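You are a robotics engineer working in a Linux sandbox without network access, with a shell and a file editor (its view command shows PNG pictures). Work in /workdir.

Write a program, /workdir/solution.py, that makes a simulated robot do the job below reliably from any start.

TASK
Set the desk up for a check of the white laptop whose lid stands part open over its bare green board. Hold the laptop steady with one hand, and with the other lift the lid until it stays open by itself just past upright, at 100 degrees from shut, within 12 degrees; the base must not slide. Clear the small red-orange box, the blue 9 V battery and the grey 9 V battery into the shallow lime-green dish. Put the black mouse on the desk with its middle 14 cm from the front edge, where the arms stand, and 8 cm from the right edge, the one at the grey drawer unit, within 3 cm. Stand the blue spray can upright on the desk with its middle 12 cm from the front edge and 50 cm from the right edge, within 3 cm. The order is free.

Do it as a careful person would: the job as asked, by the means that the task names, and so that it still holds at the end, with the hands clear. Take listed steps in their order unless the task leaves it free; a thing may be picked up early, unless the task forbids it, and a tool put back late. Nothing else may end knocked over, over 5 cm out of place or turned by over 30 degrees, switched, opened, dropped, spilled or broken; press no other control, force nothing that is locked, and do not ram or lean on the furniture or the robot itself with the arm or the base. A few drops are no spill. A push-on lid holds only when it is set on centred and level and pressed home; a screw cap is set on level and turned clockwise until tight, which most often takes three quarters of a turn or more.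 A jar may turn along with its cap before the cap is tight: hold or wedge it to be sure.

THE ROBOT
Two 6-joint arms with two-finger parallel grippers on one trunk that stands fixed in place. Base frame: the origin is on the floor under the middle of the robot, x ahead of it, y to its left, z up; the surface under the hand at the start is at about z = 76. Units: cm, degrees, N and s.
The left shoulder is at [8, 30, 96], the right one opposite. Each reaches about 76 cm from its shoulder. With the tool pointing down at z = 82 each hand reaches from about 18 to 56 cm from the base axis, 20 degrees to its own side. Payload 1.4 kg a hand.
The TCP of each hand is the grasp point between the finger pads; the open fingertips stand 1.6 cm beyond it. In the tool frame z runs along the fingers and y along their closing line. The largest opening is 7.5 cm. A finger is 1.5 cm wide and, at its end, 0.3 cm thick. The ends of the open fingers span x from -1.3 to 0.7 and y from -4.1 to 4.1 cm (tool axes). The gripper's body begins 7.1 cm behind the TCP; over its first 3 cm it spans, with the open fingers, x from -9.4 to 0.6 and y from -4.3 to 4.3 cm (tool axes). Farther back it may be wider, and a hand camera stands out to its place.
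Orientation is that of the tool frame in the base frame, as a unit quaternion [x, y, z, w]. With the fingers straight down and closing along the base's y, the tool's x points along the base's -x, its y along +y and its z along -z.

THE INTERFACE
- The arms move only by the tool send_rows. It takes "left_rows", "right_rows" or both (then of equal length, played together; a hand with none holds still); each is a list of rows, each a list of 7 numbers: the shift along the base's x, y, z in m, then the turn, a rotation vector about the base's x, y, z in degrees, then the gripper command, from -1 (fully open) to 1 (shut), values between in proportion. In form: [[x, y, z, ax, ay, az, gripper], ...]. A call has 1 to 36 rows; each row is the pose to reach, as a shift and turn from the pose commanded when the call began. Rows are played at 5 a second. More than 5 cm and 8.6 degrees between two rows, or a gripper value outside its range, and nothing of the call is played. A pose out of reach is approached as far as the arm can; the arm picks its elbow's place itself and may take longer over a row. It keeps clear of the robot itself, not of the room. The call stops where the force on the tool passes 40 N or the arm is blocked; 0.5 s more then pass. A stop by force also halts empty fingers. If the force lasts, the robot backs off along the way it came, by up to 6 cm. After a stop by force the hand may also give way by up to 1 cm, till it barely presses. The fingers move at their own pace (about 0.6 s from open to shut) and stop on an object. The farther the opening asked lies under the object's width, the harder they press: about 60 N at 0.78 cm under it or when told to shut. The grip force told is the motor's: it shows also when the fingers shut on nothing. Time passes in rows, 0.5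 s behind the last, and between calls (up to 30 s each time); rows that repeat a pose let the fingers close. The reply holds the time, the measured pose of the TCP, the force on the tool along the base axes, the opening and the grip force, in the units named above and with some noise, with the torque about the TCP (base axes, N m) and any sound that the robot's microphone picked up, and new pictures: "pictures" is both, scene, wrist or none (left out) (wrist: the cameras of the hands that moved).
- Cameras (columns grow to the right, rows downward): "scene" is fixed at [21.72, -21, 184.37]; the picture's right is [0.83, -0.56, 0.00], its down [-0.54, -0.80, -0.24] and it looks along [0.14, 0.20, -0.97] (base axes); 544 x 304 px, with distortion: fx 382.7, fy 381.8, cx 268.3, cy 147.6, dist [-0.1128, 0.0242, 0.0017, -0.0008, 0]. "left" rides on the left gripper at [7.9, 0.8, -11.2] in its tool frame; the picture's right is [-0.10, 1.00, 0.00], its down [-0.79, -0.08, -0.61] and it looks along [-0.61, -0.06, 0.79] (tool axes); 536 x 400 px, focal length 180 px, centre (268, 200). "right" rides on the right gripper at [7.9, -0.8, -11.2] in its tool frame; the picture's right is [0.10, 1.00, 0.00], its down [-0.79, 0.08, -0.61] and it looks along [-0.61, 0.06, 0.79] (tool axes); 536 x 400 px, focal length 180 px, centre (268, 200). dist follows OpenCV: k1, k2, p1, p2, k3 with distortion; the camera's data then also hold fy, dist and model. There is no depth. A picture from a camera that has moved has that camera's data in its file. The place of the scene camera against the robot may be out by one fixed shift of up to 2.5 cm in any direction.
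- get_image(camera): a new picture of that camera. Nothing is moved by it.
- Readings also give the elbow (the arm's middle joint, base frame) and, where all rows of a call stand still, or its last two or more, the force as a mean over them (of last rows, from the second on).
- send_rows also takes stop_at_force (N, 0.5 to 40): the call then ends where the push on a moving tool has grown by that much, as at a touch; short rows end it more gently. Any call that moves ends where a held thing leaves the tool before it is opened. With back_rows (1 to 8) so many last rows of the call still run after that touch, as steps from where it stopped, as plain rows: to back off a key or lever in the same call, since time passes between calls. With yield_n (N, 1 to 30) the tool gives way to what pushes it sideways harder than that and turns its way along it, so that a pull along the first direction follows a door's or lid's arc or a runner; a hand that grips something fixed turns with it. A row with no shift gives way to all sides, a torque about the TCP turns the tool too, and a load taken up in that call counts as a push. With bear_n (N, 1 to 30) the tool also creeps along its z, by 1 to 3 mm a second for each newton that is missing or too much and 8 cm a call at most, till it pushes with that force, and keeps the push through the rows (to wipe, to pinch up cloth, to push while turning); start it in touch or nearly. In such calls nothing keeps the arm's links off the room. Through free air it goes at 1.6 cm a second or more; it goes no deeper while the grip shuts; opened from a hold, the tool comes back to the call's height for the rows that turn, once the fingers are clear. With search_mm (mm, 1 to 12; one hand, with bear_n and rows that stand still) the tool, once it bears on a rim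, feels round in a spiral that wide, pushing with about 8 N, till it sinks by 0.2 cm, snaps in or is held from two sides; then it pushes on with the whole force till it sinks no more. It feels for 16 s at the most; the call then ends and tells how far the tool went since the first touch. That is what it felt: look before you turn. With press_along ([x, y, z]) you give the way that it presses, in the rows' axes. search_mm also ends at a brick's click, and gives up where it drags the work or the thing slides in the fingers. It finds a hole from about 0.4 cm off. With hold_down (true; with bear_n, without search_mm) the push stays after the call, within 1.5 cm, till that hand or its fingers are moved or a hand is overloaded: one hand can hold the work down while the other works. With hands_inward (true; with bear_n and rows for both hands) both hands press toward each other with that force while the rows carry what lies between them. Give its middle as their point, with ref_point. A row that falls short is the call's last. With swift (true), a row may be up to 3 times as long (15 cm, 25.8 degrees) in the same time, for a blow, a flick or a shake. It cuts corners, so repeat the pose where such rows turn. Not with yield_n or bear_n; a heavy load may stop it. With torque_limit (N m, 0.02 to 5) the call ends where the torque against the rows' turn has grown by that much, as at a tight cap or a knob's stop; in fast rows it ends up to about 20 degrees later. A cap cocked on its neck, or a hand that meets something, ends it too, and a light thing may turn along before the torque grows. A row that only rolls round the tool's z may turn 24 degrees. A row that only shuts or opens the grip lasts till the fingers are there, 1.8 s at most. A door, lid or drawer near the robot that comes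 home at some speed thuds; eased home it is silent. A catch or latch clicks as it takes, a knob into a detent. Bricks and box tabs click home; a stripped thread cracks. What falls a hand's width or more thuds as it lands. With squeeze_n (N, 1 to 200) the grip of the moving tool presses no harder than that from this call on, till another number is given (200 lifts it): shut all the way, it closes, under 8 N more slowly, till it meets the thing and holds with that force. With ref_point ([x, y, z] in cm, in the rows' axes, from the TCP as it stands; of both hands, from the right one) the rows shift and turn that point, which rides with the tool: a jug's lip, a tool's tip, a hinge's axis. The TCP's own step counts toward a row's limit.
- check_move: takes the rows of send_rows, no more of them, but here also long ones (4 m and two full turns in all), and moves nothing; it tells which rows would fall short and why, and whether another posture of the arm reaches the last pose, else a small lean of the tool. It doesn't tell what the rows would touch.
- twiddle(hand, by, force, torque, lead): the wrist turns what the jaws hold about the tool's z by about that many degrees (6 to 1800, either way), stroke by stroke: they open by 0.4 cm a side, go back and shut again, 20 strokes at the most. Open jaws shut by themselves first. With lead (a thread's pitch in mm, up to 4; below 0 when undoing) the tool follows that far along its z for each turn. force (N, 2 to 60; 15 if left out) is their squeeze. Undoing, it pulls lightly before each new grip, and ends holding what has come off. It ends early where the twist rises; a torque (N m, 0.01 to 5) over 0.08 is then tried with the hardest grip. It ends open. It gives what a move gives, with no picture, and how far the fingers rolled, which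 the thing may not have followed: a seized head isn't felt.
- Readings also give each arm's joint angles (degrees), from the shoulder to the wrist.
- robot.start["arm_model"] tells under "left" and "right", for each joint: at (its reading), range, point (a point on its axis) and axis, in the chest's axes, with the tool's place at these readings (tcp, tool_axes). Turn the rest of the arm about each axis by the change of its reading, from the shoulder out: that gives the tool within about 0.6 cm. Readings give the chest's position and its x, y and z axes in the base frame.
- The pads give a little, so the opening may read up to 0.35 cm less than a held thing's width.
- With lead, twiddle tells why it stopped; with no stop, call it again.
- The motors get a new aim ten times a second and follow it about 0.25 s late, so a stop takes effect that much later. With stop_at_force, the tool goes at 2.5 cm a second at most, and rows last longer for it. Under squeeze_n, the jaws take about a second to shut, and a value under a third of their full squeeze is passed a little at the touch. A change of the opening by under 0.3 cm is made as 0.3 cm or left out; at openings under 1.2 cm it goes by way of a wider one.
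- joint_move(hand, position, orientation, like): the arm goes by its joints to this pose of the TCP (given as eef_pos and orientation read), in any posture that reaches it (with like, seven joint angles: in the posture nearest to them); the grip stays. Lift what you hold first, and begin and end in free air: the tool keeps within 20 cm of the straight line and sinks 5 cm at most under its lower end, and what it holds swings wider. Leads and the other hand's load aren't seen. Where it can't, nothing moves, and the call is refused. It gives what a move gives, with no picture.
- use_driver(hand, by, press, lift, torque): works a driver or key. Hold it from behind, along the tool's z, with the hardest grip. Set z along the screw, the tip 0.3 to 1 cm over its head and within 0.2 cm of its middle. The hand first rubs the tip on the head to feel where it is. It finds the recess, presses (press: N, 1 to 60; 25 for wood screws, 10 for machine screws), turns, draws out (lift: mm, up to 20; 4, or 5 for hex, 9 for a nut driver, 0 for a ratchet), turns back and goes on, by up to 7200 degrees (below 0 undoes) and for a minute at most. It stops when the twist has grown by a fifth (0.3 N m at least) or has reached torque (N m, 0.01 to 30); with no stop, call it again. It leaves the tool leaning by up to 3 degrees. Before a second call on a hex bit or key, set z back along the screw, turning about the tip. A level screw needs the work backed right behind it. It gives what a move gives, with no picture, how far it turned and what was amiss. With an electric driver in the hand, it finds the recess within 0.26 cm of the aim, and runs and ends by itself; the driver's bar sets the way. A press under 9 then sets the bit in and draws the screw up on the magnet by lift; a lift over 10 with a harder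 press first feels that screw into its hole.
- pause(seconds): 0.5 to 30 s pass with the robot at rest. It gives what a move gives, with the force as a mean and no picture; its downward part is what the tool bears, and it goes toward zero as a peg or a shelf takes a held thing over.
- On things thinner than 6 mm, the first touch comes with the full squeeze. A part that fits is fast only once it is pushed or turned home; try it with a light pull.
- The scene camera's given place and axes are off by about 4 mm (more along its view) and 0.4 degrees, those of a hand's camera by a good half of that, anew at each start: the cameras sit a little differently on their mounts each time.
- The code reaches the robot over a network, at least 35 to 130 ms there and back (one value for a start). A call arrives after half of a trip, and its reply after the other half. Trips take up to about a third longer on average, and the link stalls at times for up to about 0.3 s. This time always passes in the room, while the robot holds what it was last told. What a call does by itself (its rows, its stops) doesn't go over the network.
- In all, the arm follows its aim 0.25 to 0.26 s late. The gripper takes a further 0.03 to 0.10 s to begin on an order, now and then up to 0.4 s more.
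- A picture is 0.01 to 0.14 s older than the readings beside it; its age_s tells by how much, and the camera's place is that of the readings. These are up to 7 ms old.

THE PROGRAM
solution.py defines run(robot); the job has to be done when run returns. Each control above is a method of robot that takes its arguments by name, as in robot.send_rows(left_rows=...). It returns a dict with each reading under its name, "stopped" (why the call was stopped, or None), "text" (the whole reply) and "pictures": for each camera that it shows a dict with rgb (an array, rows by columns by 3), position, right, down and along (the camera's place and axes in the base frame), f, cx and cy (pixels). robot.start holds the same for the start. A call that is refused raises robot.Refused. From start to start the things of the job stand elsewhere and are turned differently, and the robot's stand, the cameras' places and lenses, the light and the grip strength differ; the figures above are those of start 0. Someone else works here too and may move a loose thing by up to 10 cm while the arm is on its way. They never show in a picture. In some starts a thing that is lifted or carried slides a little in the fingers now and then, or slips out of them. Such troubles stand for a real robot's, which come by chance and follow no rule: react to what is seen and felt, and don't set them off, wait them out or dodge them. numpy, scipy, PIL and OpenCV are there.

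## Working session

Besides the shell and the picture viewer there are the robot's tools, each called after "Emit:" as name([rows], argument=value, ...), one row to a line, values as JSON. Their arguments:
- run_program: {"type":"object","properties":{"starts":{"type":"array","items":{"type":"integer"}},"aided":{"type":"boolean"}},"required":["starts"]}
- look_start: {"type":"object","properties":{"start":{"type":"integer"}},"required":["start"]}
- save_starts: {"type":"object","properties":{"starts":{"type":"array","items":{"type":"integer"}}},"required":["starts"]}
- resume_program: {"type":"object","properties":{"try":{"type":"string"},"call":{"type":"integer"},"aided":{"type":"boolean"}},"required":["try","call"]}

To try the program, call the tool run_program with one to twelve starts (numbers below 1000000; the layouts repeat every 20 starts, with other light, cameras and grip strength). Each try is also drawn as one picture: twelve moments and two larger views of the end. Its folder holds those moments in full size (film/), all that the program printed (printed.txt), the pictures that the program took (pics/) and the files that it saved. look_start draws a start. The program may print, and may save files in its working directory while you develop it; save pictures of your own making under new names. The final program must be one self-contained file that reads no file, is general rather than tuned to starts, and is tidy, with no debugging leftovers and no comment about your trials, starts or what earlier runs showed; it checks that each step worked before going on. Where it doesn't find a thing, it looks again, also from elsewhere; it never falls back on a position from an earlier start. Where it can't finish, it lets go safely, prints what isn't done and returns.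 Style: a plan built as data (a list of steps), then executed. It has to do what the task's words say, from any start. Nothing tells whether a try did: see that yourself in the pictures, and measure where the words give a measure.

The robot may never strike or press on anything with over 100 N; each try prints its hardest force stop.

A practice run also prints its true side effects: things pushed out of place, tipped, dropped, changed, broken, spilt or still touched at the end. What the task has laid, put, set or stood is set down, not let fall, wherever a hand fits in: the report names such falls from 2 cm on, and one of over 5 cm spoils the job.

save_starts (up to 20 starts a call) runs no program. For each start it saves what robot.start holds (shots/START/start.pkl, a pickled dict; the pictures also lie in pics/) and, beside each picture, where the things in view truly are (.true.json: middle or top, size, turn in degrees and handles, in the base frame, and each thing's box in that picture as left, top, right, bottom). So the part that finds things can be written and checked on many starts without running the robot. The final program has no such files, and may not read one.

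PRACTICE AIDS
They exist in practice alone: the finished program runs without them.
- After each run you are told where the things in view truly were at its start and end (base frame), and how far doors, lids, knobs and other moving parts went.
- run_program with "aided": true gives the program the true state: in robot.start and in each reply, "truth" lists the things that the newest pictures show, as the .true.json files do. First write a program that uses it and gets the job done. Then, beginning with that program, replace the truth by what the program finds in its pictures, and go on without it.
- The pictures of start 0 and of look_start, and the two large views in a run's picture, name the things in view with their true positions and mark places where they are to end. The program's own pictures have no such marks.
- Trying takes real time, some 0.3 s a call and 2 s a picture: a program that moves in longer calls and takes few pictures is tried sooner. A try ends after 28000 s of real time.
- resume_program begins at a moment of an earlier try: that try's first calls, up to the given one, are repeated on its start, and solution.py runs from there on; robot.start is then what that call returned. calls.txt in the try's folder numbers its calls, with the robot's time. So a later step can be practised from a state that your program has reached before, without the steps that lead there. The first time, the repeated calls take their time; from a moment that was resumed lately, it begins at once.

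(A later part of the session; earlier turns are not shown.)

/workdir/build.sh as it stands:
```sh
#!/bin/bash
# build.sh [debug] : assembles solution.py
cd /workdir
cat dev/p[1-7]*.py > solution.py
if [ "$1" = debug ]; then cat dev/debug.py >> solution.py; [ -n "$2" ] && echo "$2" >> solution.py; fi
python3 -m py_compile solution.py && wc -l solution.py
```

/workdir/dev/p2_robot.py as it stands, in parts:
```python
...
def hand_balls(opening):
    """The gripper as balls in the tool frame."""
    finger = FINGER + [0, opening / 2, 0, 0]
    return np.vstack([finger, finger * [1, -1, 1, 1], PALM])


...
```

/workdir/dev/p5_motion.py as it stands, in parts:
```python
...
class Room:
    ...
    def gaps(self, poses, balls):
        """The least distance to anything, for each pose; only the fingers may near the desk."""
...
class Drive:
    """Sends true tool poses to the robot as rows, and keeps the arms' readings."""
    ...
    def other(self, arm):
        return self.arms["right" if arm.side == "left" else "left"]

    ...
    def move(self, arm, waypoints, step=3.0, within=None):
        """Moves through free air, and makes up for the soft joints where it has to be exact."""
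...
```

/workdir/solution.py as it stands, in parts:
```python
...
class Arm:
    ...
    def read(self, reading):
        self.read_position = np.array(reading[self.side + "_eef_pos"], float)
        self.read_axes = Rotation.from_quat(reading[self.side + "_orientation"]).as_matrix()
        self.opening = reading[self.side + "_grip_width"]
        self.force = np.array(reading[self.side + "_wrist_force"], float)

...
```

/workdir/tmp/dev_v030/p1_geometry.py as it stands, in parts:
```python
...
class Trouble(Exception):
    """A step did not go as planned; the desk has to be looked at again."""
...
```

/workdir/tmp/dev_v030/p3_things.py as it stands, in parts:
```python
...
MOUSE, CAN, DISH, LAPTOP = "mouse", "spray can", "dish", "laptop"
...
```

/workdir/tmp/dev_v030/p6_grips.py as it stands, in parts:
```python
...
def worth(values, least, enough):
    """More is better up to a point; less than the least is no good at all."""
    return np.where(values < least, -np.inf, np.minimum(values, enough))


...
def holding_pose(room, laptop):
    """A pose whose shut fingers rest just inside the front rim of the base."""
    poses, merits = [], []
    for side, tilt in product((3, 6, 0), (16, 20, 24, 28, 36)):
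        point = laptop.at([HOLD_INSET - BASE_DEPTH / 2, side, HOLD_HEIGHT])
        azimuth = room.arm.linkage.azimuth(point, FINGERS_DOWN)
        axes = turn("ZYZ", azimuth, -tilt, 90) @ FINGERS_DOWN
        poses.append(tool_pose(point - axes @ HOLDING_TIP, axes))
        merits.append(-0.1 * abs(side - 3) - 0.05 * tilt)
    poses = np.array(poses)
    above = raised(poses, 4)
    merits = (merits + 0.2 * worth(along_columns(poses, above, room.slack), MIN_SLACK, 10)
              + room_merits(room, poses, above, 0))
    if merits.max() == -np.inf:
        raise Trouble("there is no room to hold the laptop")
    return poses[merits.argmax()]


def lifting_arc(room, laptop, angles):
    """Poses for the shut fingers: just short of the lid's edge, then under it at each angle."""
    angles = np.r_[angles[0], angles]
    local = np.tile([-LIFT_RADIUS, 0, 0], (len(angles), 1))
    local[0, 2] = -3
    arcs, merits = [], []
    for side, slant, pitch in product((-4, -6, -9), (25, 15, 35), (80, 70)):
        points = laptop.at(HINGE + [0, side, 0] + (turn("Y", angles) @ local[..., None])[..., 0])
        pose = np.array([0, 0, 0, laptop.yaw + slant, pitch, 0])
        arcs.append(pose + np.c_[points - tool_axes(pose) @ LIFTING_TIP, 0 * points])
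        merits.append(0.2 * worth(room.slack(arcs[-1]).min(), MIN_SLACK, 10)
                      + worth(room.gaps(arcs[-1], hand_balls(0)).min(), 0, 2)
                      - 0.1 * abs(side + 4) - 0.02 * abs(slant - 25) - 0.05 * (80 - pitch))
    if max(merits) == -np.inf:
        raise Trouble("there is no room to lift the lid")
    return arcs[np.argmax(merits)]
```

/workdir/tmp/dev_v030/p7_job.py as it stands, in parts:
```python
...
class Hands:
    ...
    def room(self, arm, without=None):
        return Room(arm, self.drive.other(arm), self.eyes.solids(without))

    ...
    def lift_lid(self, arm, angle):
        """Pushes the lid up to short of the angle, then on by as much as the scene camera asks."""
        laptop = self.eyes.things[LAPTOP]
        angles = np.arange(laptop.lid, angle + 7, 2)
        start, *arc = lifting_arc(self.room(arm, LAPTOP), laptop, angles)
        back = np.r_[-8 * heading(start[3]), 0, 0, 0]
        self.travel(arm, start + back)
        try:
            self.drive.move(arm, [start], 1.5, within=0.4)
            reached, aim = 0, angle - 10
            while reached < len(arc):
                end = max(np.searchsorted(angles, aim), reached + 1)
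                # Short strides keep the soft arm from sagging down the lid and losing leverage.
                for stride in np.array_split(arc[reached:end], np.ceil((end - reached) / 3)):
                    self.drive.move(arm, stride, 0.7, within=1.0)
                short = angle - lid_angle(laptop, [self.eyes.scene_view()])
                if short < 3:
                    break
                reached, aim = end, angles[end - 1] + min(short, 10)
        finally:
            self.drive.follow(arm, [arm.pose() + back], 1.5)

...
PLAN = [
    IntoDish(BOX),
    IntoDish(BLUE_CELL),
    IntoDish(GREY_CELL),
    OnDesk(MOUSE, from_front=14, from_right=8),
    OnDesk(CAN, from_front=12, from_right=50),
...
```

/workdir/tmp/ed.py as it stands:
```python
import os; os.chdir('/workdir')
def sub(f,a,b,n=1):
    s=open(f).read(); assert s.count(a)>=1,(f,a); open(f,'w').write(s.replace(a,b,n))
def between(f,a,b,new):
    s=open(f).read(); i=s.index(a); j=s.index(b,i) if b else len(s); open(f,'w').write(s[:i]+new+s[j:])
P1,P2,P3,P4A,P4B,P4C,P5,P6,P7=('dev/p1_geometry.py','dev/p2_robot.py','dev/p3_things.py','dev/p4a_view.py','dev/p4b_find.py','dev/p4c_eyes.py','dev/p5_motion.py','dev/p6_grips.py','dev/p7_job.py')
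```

```bash
cd /workdir/tmp; python3 - <<'E'
from ed import *
sub(P6,'''worth(room.gaps(arcs[-1], hand_balls(0)).min(), 0, 2)''','''worth(room.gaps(arcs[-1], hand_balls(0)).min(), 0, 1.2)''')
E
python3 k3.py | grep -v side | head -16; for a in 0 10; do (OMP_NUM_THREADS=1 python3 t23.py $a $((a+9)) 2 > o26_$a.txt 2>&1 &) ; done; sleep 20; timeout 520 bash -c 'while pgrep -f t23.p[y] >/dev/null; do sleep 5; done'; cat o26_*.txt
```

```text
46 32
0 (np.float64(57.0), np.float64(-14.0), np.float64(76.0))
  chosen [ 49.   -9.8  78.9  50.2   0.  -20. ] [-8.4  3.1  2.9]
  arc [ 54.4 -20.9  90.7  25.   80.    0. ] [-1.1 -6.9 14.7] 2.2
1 (np.float64(62.0), np.float64(-9.0), np.float64(76.0))
  chosen [ 54.   -4.9  78.9  56.5   0.  -20. ] [-8.4  3.   2.9]
  arc [ 59.4 -15.9  90.7  25.   80.    0. ] [-1.1 -6.9 14.7] 1.4
3 (np.float64(52.0), np.float64(-14.0), np.float64(76.0))
  chosen [ 44.   -9.8  78.9  47.    0.  -20. ] [-8.4  3.1  2.9]
  arc [ 49.7 -19.   90.7  25.   80.    0. ] [-1.1 -4.9 14.7] 1.3
11 (np.float64(57.0), np.float64(-9.0), np.float64(76.0))
  chosen [ 49.1  -4.9  78.9  53.9   0.  -16. ] [-8.3  3.   2.9]
  arc [ 53.8 -18.6  90.7  15.   80.    0. ] [-1.3 -9.7 14.7] 2.1
14 (np.float64(52.0), np.float64(-9.0), np.float64(76.0))
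  chosen [ 44.1  -4.9  78.9  50.8   0.  -16. ] [-8.3  3.   2.9]
  arc [ 49.4 -15.9  90.7  25.   80.    0. ] [-1.1 -6.9 14.7] 1.5
0:0 41s
1:0 | blue l p30 s12 z2.7 m3.3 32s
5:0 34s
7:1 | mous r p-20 s0 z2.1 m3.3 26s
10:0 42s
10:1 | blue r p30 s-0 z2.7 m5.1 UP0.7 46s
14:0 | red- l p0 s-12 z2.3 m3.9 35s
15:0 | red- l p10 s0 z2.3 m5.2 UP3.0 | mous r p-30 s0 z2.2 m3.2 36s
16:1 | red- l p-20 s-12 z2.3 m3.1 29s
```

```bash
cd /workdir/tmp; python3 - <<'E'
from ed import *
sub(P6,'''(16, 20, 24, 28, 36)''','''(20, 24, 28, 36)''')
E
for a in 0 10; do (OMP_NUM_THREADS=1 python3 t23.py $a $((a+9)) 2 move > o27_$a.txt 2>&1 &) ; done; sleep 20; timeout 550 bash -c 'while pgrep -f t23.p[y] >/dev/null; do sleep 5; done'; cat o27_*.txt | cut -c1-200
```

```text
0:0 dish@[12. 24.] grey@[19. 15.] | red- r p40 s0 z2.3 m4.4 UP0.7 68s
1:0 mous@[ 9. 16.] grey@[15. 18.] | blue l p30 s0 z4.6 m3.0 40s
1:1 grey@[17. 26.] dish@[ 7. 27.] | blue l p40 s12 z2.7 m3.2 25s
3:0 red-@[26. 44.] grey@[17. 29.] | mous r p-10 s0 z2.0 m2.7 36s
3:1 red-@[11. 50.] grey@[20. 35.] | mous r p-10 s0 z2.0 m3.5 | grey r p-10 s0 z2.7 m3.3 54s
5:0 red-@[14. 41.] spra@[28. 47.] 48s
6:0 mous@[ 3. 25.] grey@[ 7. 20.] | mous r p10 s0 z2.0 m1.8 24s
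6:1 red-@[17. 53.] dish@[11. 43.] | TROUBLE spra no room to take 26s
7:0 blue@[20. 43.] red-@[18. 48.] | mous r p-30 s0 z2.2 m1.7 37s
7:1 spra@[25. 49.] grey@[22. 17.] | mous r p0 s0 z1.9 m2.4 30s
10:0 dish@[13. 30.] grey@[18. 10.] | blue l p10 s0 z2.7 m5.2 UP1.4 62s
11:1 mous@[ 7. 18.] spra@[21. 59.] | red- l p0 s0 z2.3 m5.6 UP3.0 | mous r p0 s0 z1.9 m3.0 40s
15:0 spra@[30. 57.] dish@[17. 31.] 26s
16:0 dish@[10. 29.] grey@[20. 14.] | red- l p40 s12 z2.3 m1.8 UP0.7 39s
```

```bash
cd /workdir; ./build.sh debug "$(cat dev/x_lid4.py | grep -v print; echo HOLD_FORCE=6)"; tail -14 solution.py | head -8
```

```text
1912 solution.py
        print('\n'.join(l[:150] for l in t.split('\n') if l.startswith(('Trouble','NOT','END','Trace','  File')) or 'Error' in l))
_send4=Drive.send
def _s4(self,arm,*a,**k):
    r=_send4(self,arm,*a,**k)
    if arm.side=='right' and arm.pose()[4]>65:
        p,ax=arm.frame(); lap=HANDS[0].eyes.things[LAPTOP]; q=(p+ax@LIFTING_TIP-lap.position)@lap.axes-HINGE
    return r
Drive.send=_s4
```

Emit:
run_program(starts=[53,66], aided=true)

```text
start 53: the program ran to its end; ended at 79 s after 38 calls; force stops 0; side effects: none; picture: runs/037_start53/film.png
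truly, at the start (base frame, cm): opened laptop middle [56.7, -14.3, 76.9], turned -100.0 degrees; laptop lid middle [61.1, -15.1, 85.7], turned to 55.0 degrees (shut 0.0, open 130.0); wireless mouse middle [23.5, -18.5, 77.5], turned 168.0 degrees; bare desk edge top [32.5, 36.0, 76.0], turned -90.0 degrees; small orange box middle [30.9, 15.5, 77.2], turned -104.0 degrees; green parts dish middle [33.2, 1.7, 76.9], turned 125.0 degrees; 9 V battery middle [45.6, 14.6, 78.4], turned -55.0 degrees; 9 V battery middle [38.2, -11.8, 78.4], turned 56.0 degrees; contact cleaner can middle [47.3, 21.7, 81.3], turned -162.0 degrees; spray button middle [48.3, 22.5, 87.7], slid to -0.0 (shut 0.0, open 0.2); touchpad bracket middle [59.8, 40.2, 76.2], turned -94.0 degrees; old toothbrush middle [61.0, 20.7, 77.3], turned 37.0 degrees; keyboard ribbon middle [66.8, 26.5, 77.2], its own corners [[61.8, 27.8, 76.5], [61.8, 25.4, 76.9], [71.8, 25.1, 77.0], [72.0, 27.5, 77.0]], 100% lying open; laptop fan middle [54.9, -4.8, 77.2], turned to 0.0 degrees (shut 0.0, open 360.0); woven work mat middle [72.3, 25.0, 76.1], turned -92.0 degrees; laptop top case middle [73.3, 27.9, 76.8], turned -93.0 degrees
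truly, at the end (base frame, cm): opened laptop middle [56.6, -14.2, 76.9], turned -100.0 degrees; laptop lid middle [67.9, -16.3, 86.9], turned to 101.6 degrees (shut 0.0, open 130.0); wireless mouse middle [23.5, -18.5, 77.5], turned 168.0 degrees; bare desk edge top [32.5, 36.0, 76.0], turned -90.0 degrees; small orange box middle [30.9, 15.5, 77.2], turned -104.0 degrees; green parts dish middle [33.2, 1.7, 76.9], turned 125.0 degrees; 9 V battery middle [45.6, 14.6, 78.4], turned -55.0 degrees; 9 V battery middle [38.2, -11.8, 78.4], turned 56.0 degrees; contact cleaner can middle [47.3, 21.7, 81.3], turned -162.0 degrees; spray button middle [48.3, 22.5, 87.7], slid to -0.0 (shut 0.0, open 0.2); touchpad bracket middle [59.8, 40.2, 76.2], turned -94.0 degrees; old toothbrush middle [61.0, 20.7, 77.3], turned 37.0 degrees; keyboard ribbon middle [66.8, 26.5, 77.2], its own corners [[61.8, 27.8, 76.5], [61.8, 25.4, 76.9], [71.8, 25.1, 77.0], [72.0, 27.5, 77.0]], 100% lying open
truly, parts that move: laptop lid turns from 0 (shut) to 130 (open) degrees: 55 at the start, 54.8 to 101.6 on the way, 101.6 at the end; spray button slides from 0 (shut) to 2 (open) mm: -0 at the start, -0 to -0 on the way, -0 at the end; laptop fan turns from 0 (shut) to 360 (open) degrees: 0 at the start, 0 to 0 on the way, 0 at the end; tape roll turns from 0 (shut) to 360 (open) degrees: -0 at the start, -0 to -0 on the way, -0 at the end
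END [ 38 t= 78.7] real 93s

start 66: the program ran to its end; ended at 81 s after 39 calls; force stops 0; side effects: none; picture: runs/037_start66/film.png
truly, at the start (base frame, cm): opened laptop middle [61.7, -9.3, 76.9], turned -100.0 degrees; laptop lid middle [66.1, -10.1, 85.7], turned to 55.0 degrees (shut 0.0, open 130.0); wireless mouse middle [27.5, -10.3, 77.5], turned -7.0 degrees; bare desk edge top [37.5, 41.0, 76.0], turned -90.0 degrees; small orange box middle [46.3, 26.2, 77.2], turned -177.0 degrees; green parts dish middle [33.5, 6.4, 76.9], turned -119.0 degrees; 9 V battery middle [53.7, 11.3, 78.4], turned 9.0 degrees; 9 V battery middle [41.2, -9.6, 78.4], turned -101.0 degrees; contact cleaner can middle [52.6, 27.7, 81.3], turned 174.0 degrees; spray button middle [53.8, 28.0, 87.7], slid to -0.0 (shut 0.0, open 0.2); old toothbrush middle [66.0, 25.7, 77.3], turned 37.0 degrees; touchpad bracket middle [64.8, 45.2, 76.2], turned -94.0 degrees; keyboard ribbon middle [71.8, 31.5, 77.2], its own corners [[66.8, 32.8, 76.5], [66.8, 30.4, 76.9], [76.8, 30.1, 77.0], [77.0, 32.5, 77.0]], 100% lying open; laptop fan middle [59.9, 0.2, 77.2], turned to 0.0 degrees (shut 0.0, open 360.0); woven work mat middle [77.3, 30.0, 76.1], turned -92.0 degrees; red precision screwdriver middle [74.1, 17.9, 76.9], turned 86.0 degrees
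truly, at the end (base frame, cm): opened laptop middle [61.6, -9.2, 76.9], turned -100.0 degrees; laptop lid middle [72.2, -11.1, 87.1], turned to 96.9 degrees (shut 0.0, open 130.0); wireless mouse middle [27.5, -10.3, 77.5], turned -7.0 degrees; bare desk edge top [37.5, 41.0, 76.0], turned -90.0 degrees; small orange box middle [46.3, 26.2, 77.2], turned -177.0 degrees; green parts dish middle [33.5, 6.4, 76.9], turned -119.0 degrees; 9 V battery middle [53.7, 11.3, 78.4], turned 9.0 degrees; 9 V battery middle [41.2, -9.6, 78.4], turned -101.0 degrees; contact cleaner can middle [52.6, 27.7, 81.3], turned 174.0 degrees; spray button middle [53.8, 28.0, 87.7], slid to -0.0 (shut 0.0, open 0.2); touchpad bracket middle [64.8, 45.2, 76.2], turned -94.0 degrees; old toothbrush middle [66.0, 25.7, 77.3], turned 37.0 degrees
truly, parts that move: laptop lid turns from 0 (shut) to 130 (open) degrees: 55 at the start, 54.8 to 96.9 on the way, 96.9 at the end; spray button slides from 0 (shut) to 2 (open) mm: -0 at the start, -0 to -0 on the way, -0 at the end; laptop fan turns from 0 (shut) to 360 (open) degrees: 0 at the start, 0 to 0 on the way, 0 at the end; tape roll turns from 0 (shut) to 360 (open) degrees: -0 at the start, -0 to -0 on the way, -0 at the end
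END [ 39 t= 80.9] real 97s
```

```bash
cd /workdir/tmp; python3 - <<'E'
from ed import *
sub(P7,'''        laptop = self.eyes.things[LAPTOP]
        angles = np.arange(laptop.lid, angle + 7, 2)
''','''        laptop, holder = self.eyes.things[LAPTOP], self.drive.other(arm)
        angles, held_at = np.arange(laptop.lid, angle + 7, 2), holder.read_position
''')
sub(P7,'''                    self.drive.move(arm, stride, 0.7, within=1.0)
''','''                    self.drive.move(arm, stride, 0.7, within=1.0)
                    if np.linalg.norm(holder.read_position - held_at) > 0.8:
                        raise Trouble("the hold on the laptop's base gives way")
''')
E
cd ..; cat > dev/x_lid5.py <<'E'
_mv5=Drive.move; N5=[0]
def _m5(self,arm,way,step=3.0,within=None):
    _mv5(self,arm,way,step,within)
    if step==0.7:
        N5[0]+=1
        if N5[0] in (3,5): raise Trouble('forced')
Drive.move=_m5
PLAN[:]=PLAN[-1:]
E
./build.sh debug "$(cat dev/x_lid5.py)"
```

```text
1909 solution.py
```

Emit:
run_program(starts=[63,66], aided=true)

```text
start 63: the program ran to its end; ended at 167 s after 80 calls; force stops 0; side effects: none; picture: runs/038_start63/film.png
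truly, at the start (base frame, cm): opened laptop middle [51.7, -14.3, 76.9], turned -100.0 degrees; laptop lid middle [56.1, -15.1, 85.7], turned to 55.0 degrees (shut 0.0, open 130.0); wireless mouse middle [19.0, -11.7, 77.5], turned -73.0 degrees; bare desk edge top [27.5, 36.0, 76.0], turned -90.0 degrees; small orange box middle [35.2, 14.2, 77.2], turned -50.0 degrees; green parts dish middle [22.5, 3.3, 76.9], turned -168.0 degrees; 9 V battery middle [33.8, 4.5, 78.4], turned 165.0 degrees; 9 V battery middle [29.6, -6.6, 78.4], turned 13.0 degrees; contact cleaner can middle [41.9, 22.0, 81.3], turned 122.0 degrees; spray button middle [42.9, 21.2, 87.7], slid to -0.0 (shut 0.0, open 0.2); old toothbrush middle [56.0, 20.7, 77.3], turned 37.0 degrees; touchpad bracket middle [54.8, 40.2, 76.2], turned -94.0 degrees; keyboard ribbon middle [61.8, 26.5, 77.2], its own corners [[56.8, 27.8, 76.5], [56.8, 25.4, 76.9], [66.8, 25.1, 77.0], [67.0, 27.5, 77.0]], 100% lying open; woven work mat middle [67.3, 25.0, 76.1], turned -92.0 degrees; laptop top case middle [68.3, 27.9, 76.8], turned -93.0 degrees; laptop fan middle [49.9, -4.8, 77.2], turned to 0.0 degrees (shut 0.0, open 360.0)
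truly, at the end (base frame, cm): opened laptop middle [51.6, -14.2, 76.9], turned -101.0 degrees; laptop lid middle [62.0, -16.1, 87.1], turned to 96.6 degrees (shut 0.0, open 130.0); wireless mouse middle [19.0, -11.7, 77.5], turned -73.0 degrees; bare desk edge top [27.5, 36.0, 76.0], turned -90.0 degrees; small orange box middle [35.2, 14.2, 77.2], turned -50.0 degrees; green parts dish middle [22.5, 3.3, 76.9], turned -168.0 degrees; 9 V battery middle [33.8, 4.5, 78.4], turned 165.0 degrees; 9 V battery middle [29.6, -6.6, 78.4], turned 13.0 degrees; contact cleaner can middle [41.9, 22.0, 81.3], turned 122.0 degrees; spray button middle [42.9, 21.2, 87.7], slid to -0.0 (shut 0.0, open 0.2); touchpad bracket middle [54.8, 40.2, 76.2], turned -94.0 degrees; old toothbrush middle [56.0, 20.7, 77.3], turned 37.0 degrees; keyboard ribbon middle [61.8, 26.5, 77.2], its own corners [[56.8, 27.8, 76.5], [56.8, 25.4, 76.9], [66.8, 25.1, 77.0], [67.0, 27.5, 77.0]], 100% lying open; laptop fan middle [49.8, -4.7, 77.2], turned to -0.0 degrees (shut 0.0, open 360.0)
truly, parts that move: laptop lid turns from 0 (shut) to 130 (open) degrees: 55 at the start, 54.8 to 96.6 on the way, 96.6 at the end; spray button slides from 0 (shut) to 2 (open) mm: -0 at the start, -0 to -0 on the way, -0 at the end; laptop fan turns from 0 (shut) to 360 (open) degrees: 0 at the start, 0 to 0 on the way, -0 at the end; tape roll turns from 0 (shut) to 360 (open) degrees: -0 at the start, -0 to -0 on the way, -0 at the end
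Trouble: forced
Trouble: forced
END [ 80 t=166.1] real 194s

start 66: the program ran to its end; ended at 177 s after 87 calls; force stops 0; side effects: none; picture: runs/038_start66/film.png
truly, at the start (base frame, cm): opened laptop middle [61.7, -9.3, 76.9], turned -100.0 degrees; laptop lid middle [66.1, -10.1, 85.7], turned to 55.0 degrees (shut 0.0, open 130.0); wireless mouse middle [27.5, -10.3, 77.5], turned -7.0 degrees; bare desk edge top [37.5, 41.0, 76.0], turned -90.0 degrees; small orange box middle [46.3, 26.2, 77.2], turned -177.0 degrees; green parts dish middle [33.5, 6.4, 76.9], turned -119.0 degrees; 9 V battery middle [53.7, 11.3, 78.4], turned 9.0 degrees; 9 V battery middle [41.2, -9.6, 78.4], turned -101.0 degrees; contact cleaner can middle [52.6, 27.7, 81.3], turned 174.0 degrees; spray button middle [53.8, 28.0, 87.7], slid to -0.0 (shut 0.0, open 0.2); old toothbrush middle [66.0, 25.7, 77.3], turned 37.0 degrees; touchpad bracket middle [64.8, 45.2, 76.2], turned -94.0 degrees; keyboard ribbon middle [71.8, 31.5, 77.2], its own corners [[66.8, 32.8, 76.5], [66.8, 30.4, 76.9], [76.8, 30.1, 77.0], [77.0, 32.5, 77.0]], 100% lying open; laptop fan middle [59.9, 0.2, 77.2], turned to 0.0 degrees (shut 0.0, open 360.0); woven work mat middle [77.3, 30.0, 76.1], turned -92.0 degrees; red precision screwdriver middle [74.1, 17.9, 76.9], turned 86.0 degrees
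truly, at the end (base frame, cm): opened laptop middle [61.6, -9.2, 76.9], turned -101.0 degrees; laptop lid middle [72.1, -11.1, 87.1], turned to 97.1 degrees (shut 0.0, open 130.0); wireless mouse middle [27.5, -10.3, 77.5], turned -7.0 degrees; bare desk edge top [37.5, 41.0, 76.0], turned -90.0 degrees; small orange box middle [46.3, 26.2, 77.2], turned -177.0 degrees; green parts dish middle [33.5, 6.4, 76.9], turned -119.0 degrees; 9 V battery middle [53.7, 11.3, 78.4], turned 9.0 degrees; 9 V battery middle [41.2, -9.6, 78.4], turned -101.0 degrees; contact cleaner can middle [52.6, 27.7, 81.3], turned 174.0 degrees; spray button middle [53.8, 28.0, 87.7], slid to -0.0 (shut 0.0, open 0.2); touchpad bracket middle [64.8, 45.2, 76.2], turned -94.0 degrees; old toothbrush middle [66.0, 25.7, 77.3], turned 37.0 degrees
truly, parts that move: laptop lid turns from 0 (shut) to 130 (open) degrees: 55 at the start, 54.8 to 97.1 on the way, 97.1 at the end; spray button slides from 0 (shut) to 2 (open) mm: -0 at the start, -0 to -0 on the way, -0 at the end; laptop fan turns from 0 (shut) to 360 (open) degrees: 0 at the start, 0 to 0 on the way, -0 at the end; tape roll turns from 0 (shut) to 360 (open) degrees: -0 at the start, -0 to -0 on the way, -0 at the end
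Trouble: forced
Trouble: forced
END [ 87 t=176.1] real 202s
```

```bash
cd /workdir && ./build.sh && awk 'length>100' solution.py | wc -l && wc -l solution.py && cp solution.py tmp/solution_v039.py && diff tmp/solution_v030.py solution.py; python3 -c "import ast;ast.parse(open('solution.py').read())"; grep -n "open(\|pickle\|truth\|debug" solution.py | head
```

```text
1798 solution.py
0
1798 solution.py
241a242
>         """The links, the knuckle, and the motor that stands out ahead of the knuckle."""
242a244
>         ahead = turn("ZY", joints[:, 0], joints[:, 1:4].sum(1) - 180)[:, :, 0]
244,245c246,248
<                    for t in (0.2, 0.4, 0.6, 0.8, 1)] + [knuckle]
<         return np.concatenate([np.stack(centres, 1), np.full((len(joints), 11, 1), 4.8)], -1)
---
>                    for t in (0.2, 0.4, 0.6, 0.8, 1)] + [knuckle, knuckle + 5.9 * ahead]
>         radii = np.tile([[4.8]] * 11 + [[4.1]], (len(joints), 1, 1))
>         return np.concatenate([np.stack(centres, 1), radii], -1)
1078c1081
<         self.other = other.balls()[2 * len(FINGER)::2]
---
>         self.other = other.balls()[2 * len(FINGER):]
1393c1396
<     for side, tilt in product((3, 6, 0), (16, 20, 24, 28, 36)):
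---
>     for side, tilt in product((3, 6, 0), (20, 24, 28, 36)):
1419c1422
<                       + worth(room.gaps(arcs[-1], hand_balls(0)).min(), 0, 2)
---
>                       + worth(room.gaps(arcs[-1], hand_balls(0)).min(), 0, 1.2)
1639,1640c1642,1643
<         laptop = self.eyes.things[LAPTOP]
<         angles = np.arange(laptop.lid, angle + 7, 2)
---
>         laptop, holder = self.eyes.things[LAPTOP], self.drive.other(arm)
>         angles, held_at = np.arange(laptop.lid, angle + 7, 2), holder.read_position
1651a1655,1656
>                     if np.linalg.norm(holder.read_position - held_at) > 0.8:
>                         raise Trouble("the hold on the laptop's base gives way")
258:    """One arm: what is read of it, how far that is from the truth, and what it holds."""
```

Emit:
run_program(starts=[72,73,74,75,76,77,78,79,80,81,82,83])

```text
start 72: the program ran to its end; ended at 329 s after 197 calls; force stops 0; side effects: none; picture: runs/039_start72/film.png
truly, at the start (base frame, cm): opened laptop middle [56.7, -9.3, 76.9], turned -100.0 degrees; laptop lid middle [61.1, -10.1, 85.7], turned to 55.0 degrees (shut 0.0, open 130.0); wireless mouse middle [36.5, -13.8, 77.5], turned 94.0 degrees; bare desk edge top [32.5, 41.0, 76.0], turned -90.0 degrees; small orange box middle [39.7, 13.3, 77.2], turned -107.0 degrees; green parts dish middle [35.6, -0.4, 76.9], turned 5.0 degrees; 9 V battery middle [52.7, 15.9, 78.4], turned 153.0 degrees; 9 V battery middle [28.8, -21.1, 78.4], turned -89.0 degrees; contact cleaner can middle [47.6, 24.6, 81.3], turned -36.0 degrees; spray button middle [46.4, 24.9, 87.7], slid to -0.0 (shut 0.0, open 0.2); old toothbrush middle [61.0, 25.7, 77.3], turned 37.0 degrees; touchpad bracket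 middle [59.8, 45.2, 76.2], turned -94.0 degrees; laptop fan middle [54.9, 0.2, 77.2], turned to 0.0 degrees (shut 0.0, open 360.0); keyboard ribbon middle [66.8, 31.5, 77.2], its own corners [[61.8, 32.8, 76.5], [61.8, 30.4, 76.9], [71.8, 30.1, 77.0], [72.0, 32.5, 77.0]], 100% lying open; top grey unit drawer middle [69.4, -59.0, 85.4], slid to 0.0 (shut 0.0, open 36.5); dead cell bin middle [76.0, -49.0, 100.2], turned -90.0 degrees
truly, at the end (base frame, cm): opened laptop middle [56.7, -9.3, 76.9], turned -100.0 degrees; laptop lid middle [67.4, -11.2, 87.1], turned to 98.1 degrees (shut 0.0, open 130.0); wireless mouse middle [34.1, -21.3, 77.5], turned 94.0 degrees; bare desk edge top [32.5, 41.0, 76.0], turned -90.0 degrees; small orange box middle [31.9, -1.1, 77.6], turned -175.0 degrees; green parts dish middle [35.6, -0.4, 76.9], turned 5.0 degrees; 9 V battery middle [39.3, -0.1, 78.8], turned 101.0 degrees; 9 V battery middle [35.4, -0.5, 78.8], turned -179.0 degrees; contact cleaner can middle [32.3, 20.8, 81.3], turned -37.0 degrees; spray button middle [31.1, 21.1, 87.7], slid to -0.0 (shut 0.0, open 0.2); old toothbrush middle [61.0, 25.7, 77.3], turned 37.0 degrees; touchpad bracket middle [59.8, 45.2, 76.2], turned -94.0 degrees; keyboard ribbon middle [66.8, 31.5, 77.2], its own corners [[61.8, 32.8, 76.5], [61.8, 30.4, 76.9], [71.8, 30.1, 77.0], [72.0, 32.5, 77.0]], 100% lying open
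truly, parts that move: laptop lid turns from 0 (shut) to 130 (open) degrees: 55 at the start, 54.8 to 98.1 on the way, 98.1 at the end; spray button slides from 0 (shut) to 2 (open) mm: -0 at the start, -0 to -0 on the way, -0 at the end; laptop fan turns from 0 (shut) to 360 (open) degrees: 0 at the start, 0 to 0 on the way, -0 at the end; top grey unit drawer slides from 0 (shut) to 365 (open) mm: 0 at the start, 0 to 0 on the way, 0 at the end; tape roll turns from 0 (shut) to 360 (open) degrees: -0 at the start, -0 to -0 on the way, -0 at the end
Step: put the red-orange box into the dish
Step: put the blue battery into the dish
Step: put the grey battery into the dish
Step: stand the mouse 14 cm from the front edge and 8 cm from the right edge
Step: stand the spray can 12 cm from the front edge and 50 cm from the right edge
Step: hold the laptop and lift its lid to 100 degrees
Done: put the red-orange box into the dish
Done: put the blue battery into the dish
Done: put the grey battery into the dish
Done: stand the mouse 14 cm from the front edge and 8 cm from the right edge
Done: stand the spray can 12 cm from the front edge and 50 cm from the right edge
Done: hold the laptop and lift its lid to 100 degrees

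start 73: the program ran to its end; ended at 351 s after 197 calls; force stops 0; side effects: none; picture: runs/039_start73/film.png
truly, at the start (base frame, cm): opened laptop middle [56.7, -14.3, 76.9], turned -100.0 degrees; laptop lid middle [61.1, -15.1, 85.7], turned to 55.0 degrees (shut 0.0, open 130.0); wireless mouse middle [23.5, -18.5, 77.5], turned 168.0 degrees; bare desk edge top [32.5, 36.0, 76.0], turned -90.0 degrees; small orange box middle [30.9, 15.5, 77.2], turned -104.0 degrees; green parts dish middle [33.2, 1.7, 76.9], turned 125.0 degrees; 9 V battery middle [45.6, 14.6, 78.4], turned -55.0 degrees; 9 V battery middle [38.2, -11.8, 78.4], turned 56.0 degrees; contact cleaner can middle [47.3, 21.7, 81.3], turned -162.0 degrees; spray button middle [48.3, 22.5, 87.7], slid to -0.0 (shut 0.0, open 0.2); touchpad bracket middle [59.8, 40.2, 76.2], turned -94.0 degrees; old toothbrush middle [61.0, 20.7, 77.3], turned 37.0 degrees; keyboard ribbon middle [66.8, 26.5, 77.2], its own corners [[61.8, 27.8, 76.5], [61.8, 25.4, 76.9], [71.8, 25.1, 77.0], [72.0, 27.5, 77.0]], 100% lying open; laptop fan middle [54.9, -4.8, 77.2], turned to 0.0 degrees (shut 0.0, open 360.0); woven work mat middle [72.3, 25.0, 76.1], turned -92.0 degrees; laptop top case middle [73.3, 27.9, 76.8], turned -93.0 degrees
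truly, at the end (base frame, cm): opened laptop middle [56.7, -14.3, 76.9], turned -100.0 degrees; laptop lid middle [67.2, -16.2, 87.1], turned to 96.9 degrees (shut 0.0, open 130.0); wireless mouse middle [33.6, -25.7, 77.5], turned 167.0 degrees; bare desk edge top [32.5, 36.0, 76.0], turned -90.0 degrees; small orange box middle [35.3, -1.7, 77.6], turned -60.0 degrees; green parts dish middle [33.2, 1.7, 76.9], turned 125.0 degrees; 9 V battery middle [33.4, 1.3, 78.8], turned -55.0 degrees; 9 V battery middle [30.6, 4.8, 78.8], turned 131.0 degrees; contact cleaner can middle [31.7, 15.9, 81.3], turned 176.0 degrees; spray button middle [32.9, 16.2, 87.7], slid to -0.0 (shut 0.0, open 0.2); touchpad bracket middle [59.8, 40.2, 76.2], turned -94.0 degrees; old toothbrush middle [61.0, 20.7, 77.3], turned 37.0 degrees; keyboard ribbon middle [66.8, 26.5, 77.2], its own corners [[61.8, 27.8, 76.5], [61.8, 25.4, 76.9], [71.8, 25.1, 77.0], [72.0, 27.5, 77.0]], 100% lying open
truly, parts that move: laptop lid turns from 0 (shut) to 130 (open) degrees: 55 at the start, 54.8 to 96.9 on the way, 96.9 at the end; spray button slides from 0 (shut) to 2 (open) mm: -0 at the start, -0 to -0 on the way, -0 at the end; laptop fan turns from 0 (shut) to 360 (open) degrees: 0 at the start, 0 to 0 on the way, 0 at the end; tape roll turns from 0 (shut) to 360 (open) degrees: -0 at the start, -0 to -0 on the way, -0 at the end
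Step: put the red-orange box into the dish
Step: put the grey battery into the dish
Step: put the blue battery into the dish
Step: stand the spray can 12 cm from the front edge and 50 cm from the right edge
Step: stand the mouse 14 cm from the front edge and 8 cm from the right edge
Step: hold the laptop and lift its lid to 100 degrees
Done: put the red-orange box into the dish
Done: put the blue battery into the dish
Done: put the grey battery into the dish
Done: stand the mouse 14 cm from the front edge and 8 cm from the right edge
Done: stand the spray can 12 cm from the front edge and 50 cm from the right edge
Done: hold the laptop and lift its lid to 100 degrees

start 74: the program ran to its end; ended at 345 s after 207 calls; force stops 0; side effects: none; picture: runs/039_start74/film.png
truly, at the start (base frame, cm): opened laptop middle [51.7, -9.3, 76.9], turned -100.0 degrees; laptop lid middle [56.1, -10.1, 85.7], turned to 55.0 degrees (shut 0.0, open 130.0); wireless mouse middle [21.8, -10.1, 77.5], turned -68.0 degrees; bare desk edge top [27.5, 41.0, 76.0], turned -90.0 degrees; small orange box middle [33.4, 21.7, 77.2], turned -37.0 degrees; green parts dish middle [25.8, 5.1, 76.9], turned -22.0 degrees; 9 V battery middle [39.2, 27.3, 78.4], turned 106.0 degrees; 9 V battery middle [29.1, -13.5, 78.4], turned 98.0 degrees; contact cleaner can middle [43.3, 21.6, 81.3], turned 21.0 degrees; spray button middle [42.4, 20.8, 87.7], slid to -0.0 (shut 0.0, open 0.2); old toothbrush middle [56.0, 25.7, 77.3], turned 37.0 degrees; touchpad bracket middle [54.8, 45.2, 76.2], turned -94.0 degrees; keyboard ribbon middle [61.8, 31.5, 77.2], its own corners [[56.8, 32.8, 76.5], [56.8, 30.4, 76.9], [66.8, 30.1, 77.0], [67.0, 32.5, 77.0]], 100%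 lying open; woven work mat middle [67.3, 30.0, 76.1], turned -92.0 degrees; laptop top case middle [68.3, 32.9, 76.8], turned -93.0 degrees; red precision screwdriver middle [64.1, 17.9, 76.9], turned 86.0 degrees
truly, at the end (base frame, cm): opened laptop middle [51.7, -9.3, 76.9], turned -100.0 degrees; laptop lid middle [62.5, -11.3, 87.0], turned to 98.9 degrees (shut 0.0, open 130.0); wireless mouse middle [30.0, -21.0, 77.5], turned -68.0 degrees; bare desk edge top [27.5, 41.0, 76.0], turned -90.0 degrees; small orange box middle [23.2, 6.3, 77.6], turned 56.0 degrees; green parts dish middle [25.8, 5.1, 76.9], turned -22.0 degrees; 9 V battery middle [26.4, 4.8, 78.8], turned -15.0 degrees; 9 V battery middle [29.6, 3.7, 78.8], turned 157.0 degrees; contact cleaner can middle [27.6, 21.1, 81.3], turned 27.0 degrees; spray button middle [26.7, 20.2, 87.7], slid to -0.0 (shut 0.0, open 0.2); touchpad bracket middle [54.8, 45.2, 76.2], turned -94.0 degrees; old toothbrush middle [56.0, 25.7, 77.3], turned 37.0 degrees; keyboard ribbon middle [61.8, 31.5, 77.2], its own corners [[56.8, 32.8, 76.5], [56.8, 30.4, 76.9], [66.8, 30.1, 77.0], [67.0, 32.5, 77.0]], 100% lying open; dead cell bin middle [71.0, -49.0, 100.2], turned -90.0 degrees; top grey unit drawer middle [64.4, -59.0, 85.4], slid to 0.0 (shut 0.0, open 36.5); woven work mat middle [67.3, 30.0, 76.1], turned -92.0 degrees
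truly, parts that move: laptop lid turns from 0 (shut) to 130 (open) degrees: 55 at the start, 54.8 to 98.9 on the way, 98.9 at the end; spray button slides from 0 (shut) to 2 (open) mm: -0 at the start, -0 to -0 on the way, -0 at the end; laptop fan turns from 0 (shut) to 360 (open) degrees: 0 at the start, 0 to 0 on the way, -0 at the end; top grey unit drawer slides from 0 (shut) to 365 (open) mm: 0 at the start, 0 to 0 on the way, 0 at the end; tape roll turns from 0 (shut) to 360 (open) degrees: -0 at the start, -0 to -0 on the way, -0 at the end
Step: put the red-orange box into the dish
Step: put the grey battery into the dish
Step: stand the mouse 14 cm from the front edge and 8 cm from the right edge
Step: put the blue battery into the dish
Step: stand the spray can 12 cm from the front edge and 50 cm from the right edge
Step: hold the laptop and lift its lid to 100 degrees
Done: put the red-orange box into the dish
Done: put the blue battery into the dish
Done: put the grey battery into the dish
Done: stand the mouse 14 cm from the front edge and 8 cm from the right edge
Done: stand the spray can 12 cm from the front edge and 50 cm from the right edge
Done: hold the laptop and lift its lid to 100 degrees

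start 75: the program ran to its end; ended at 339 s after 203 calls; force stops 0; side effects: none; picture: runs/039_start75/film.png
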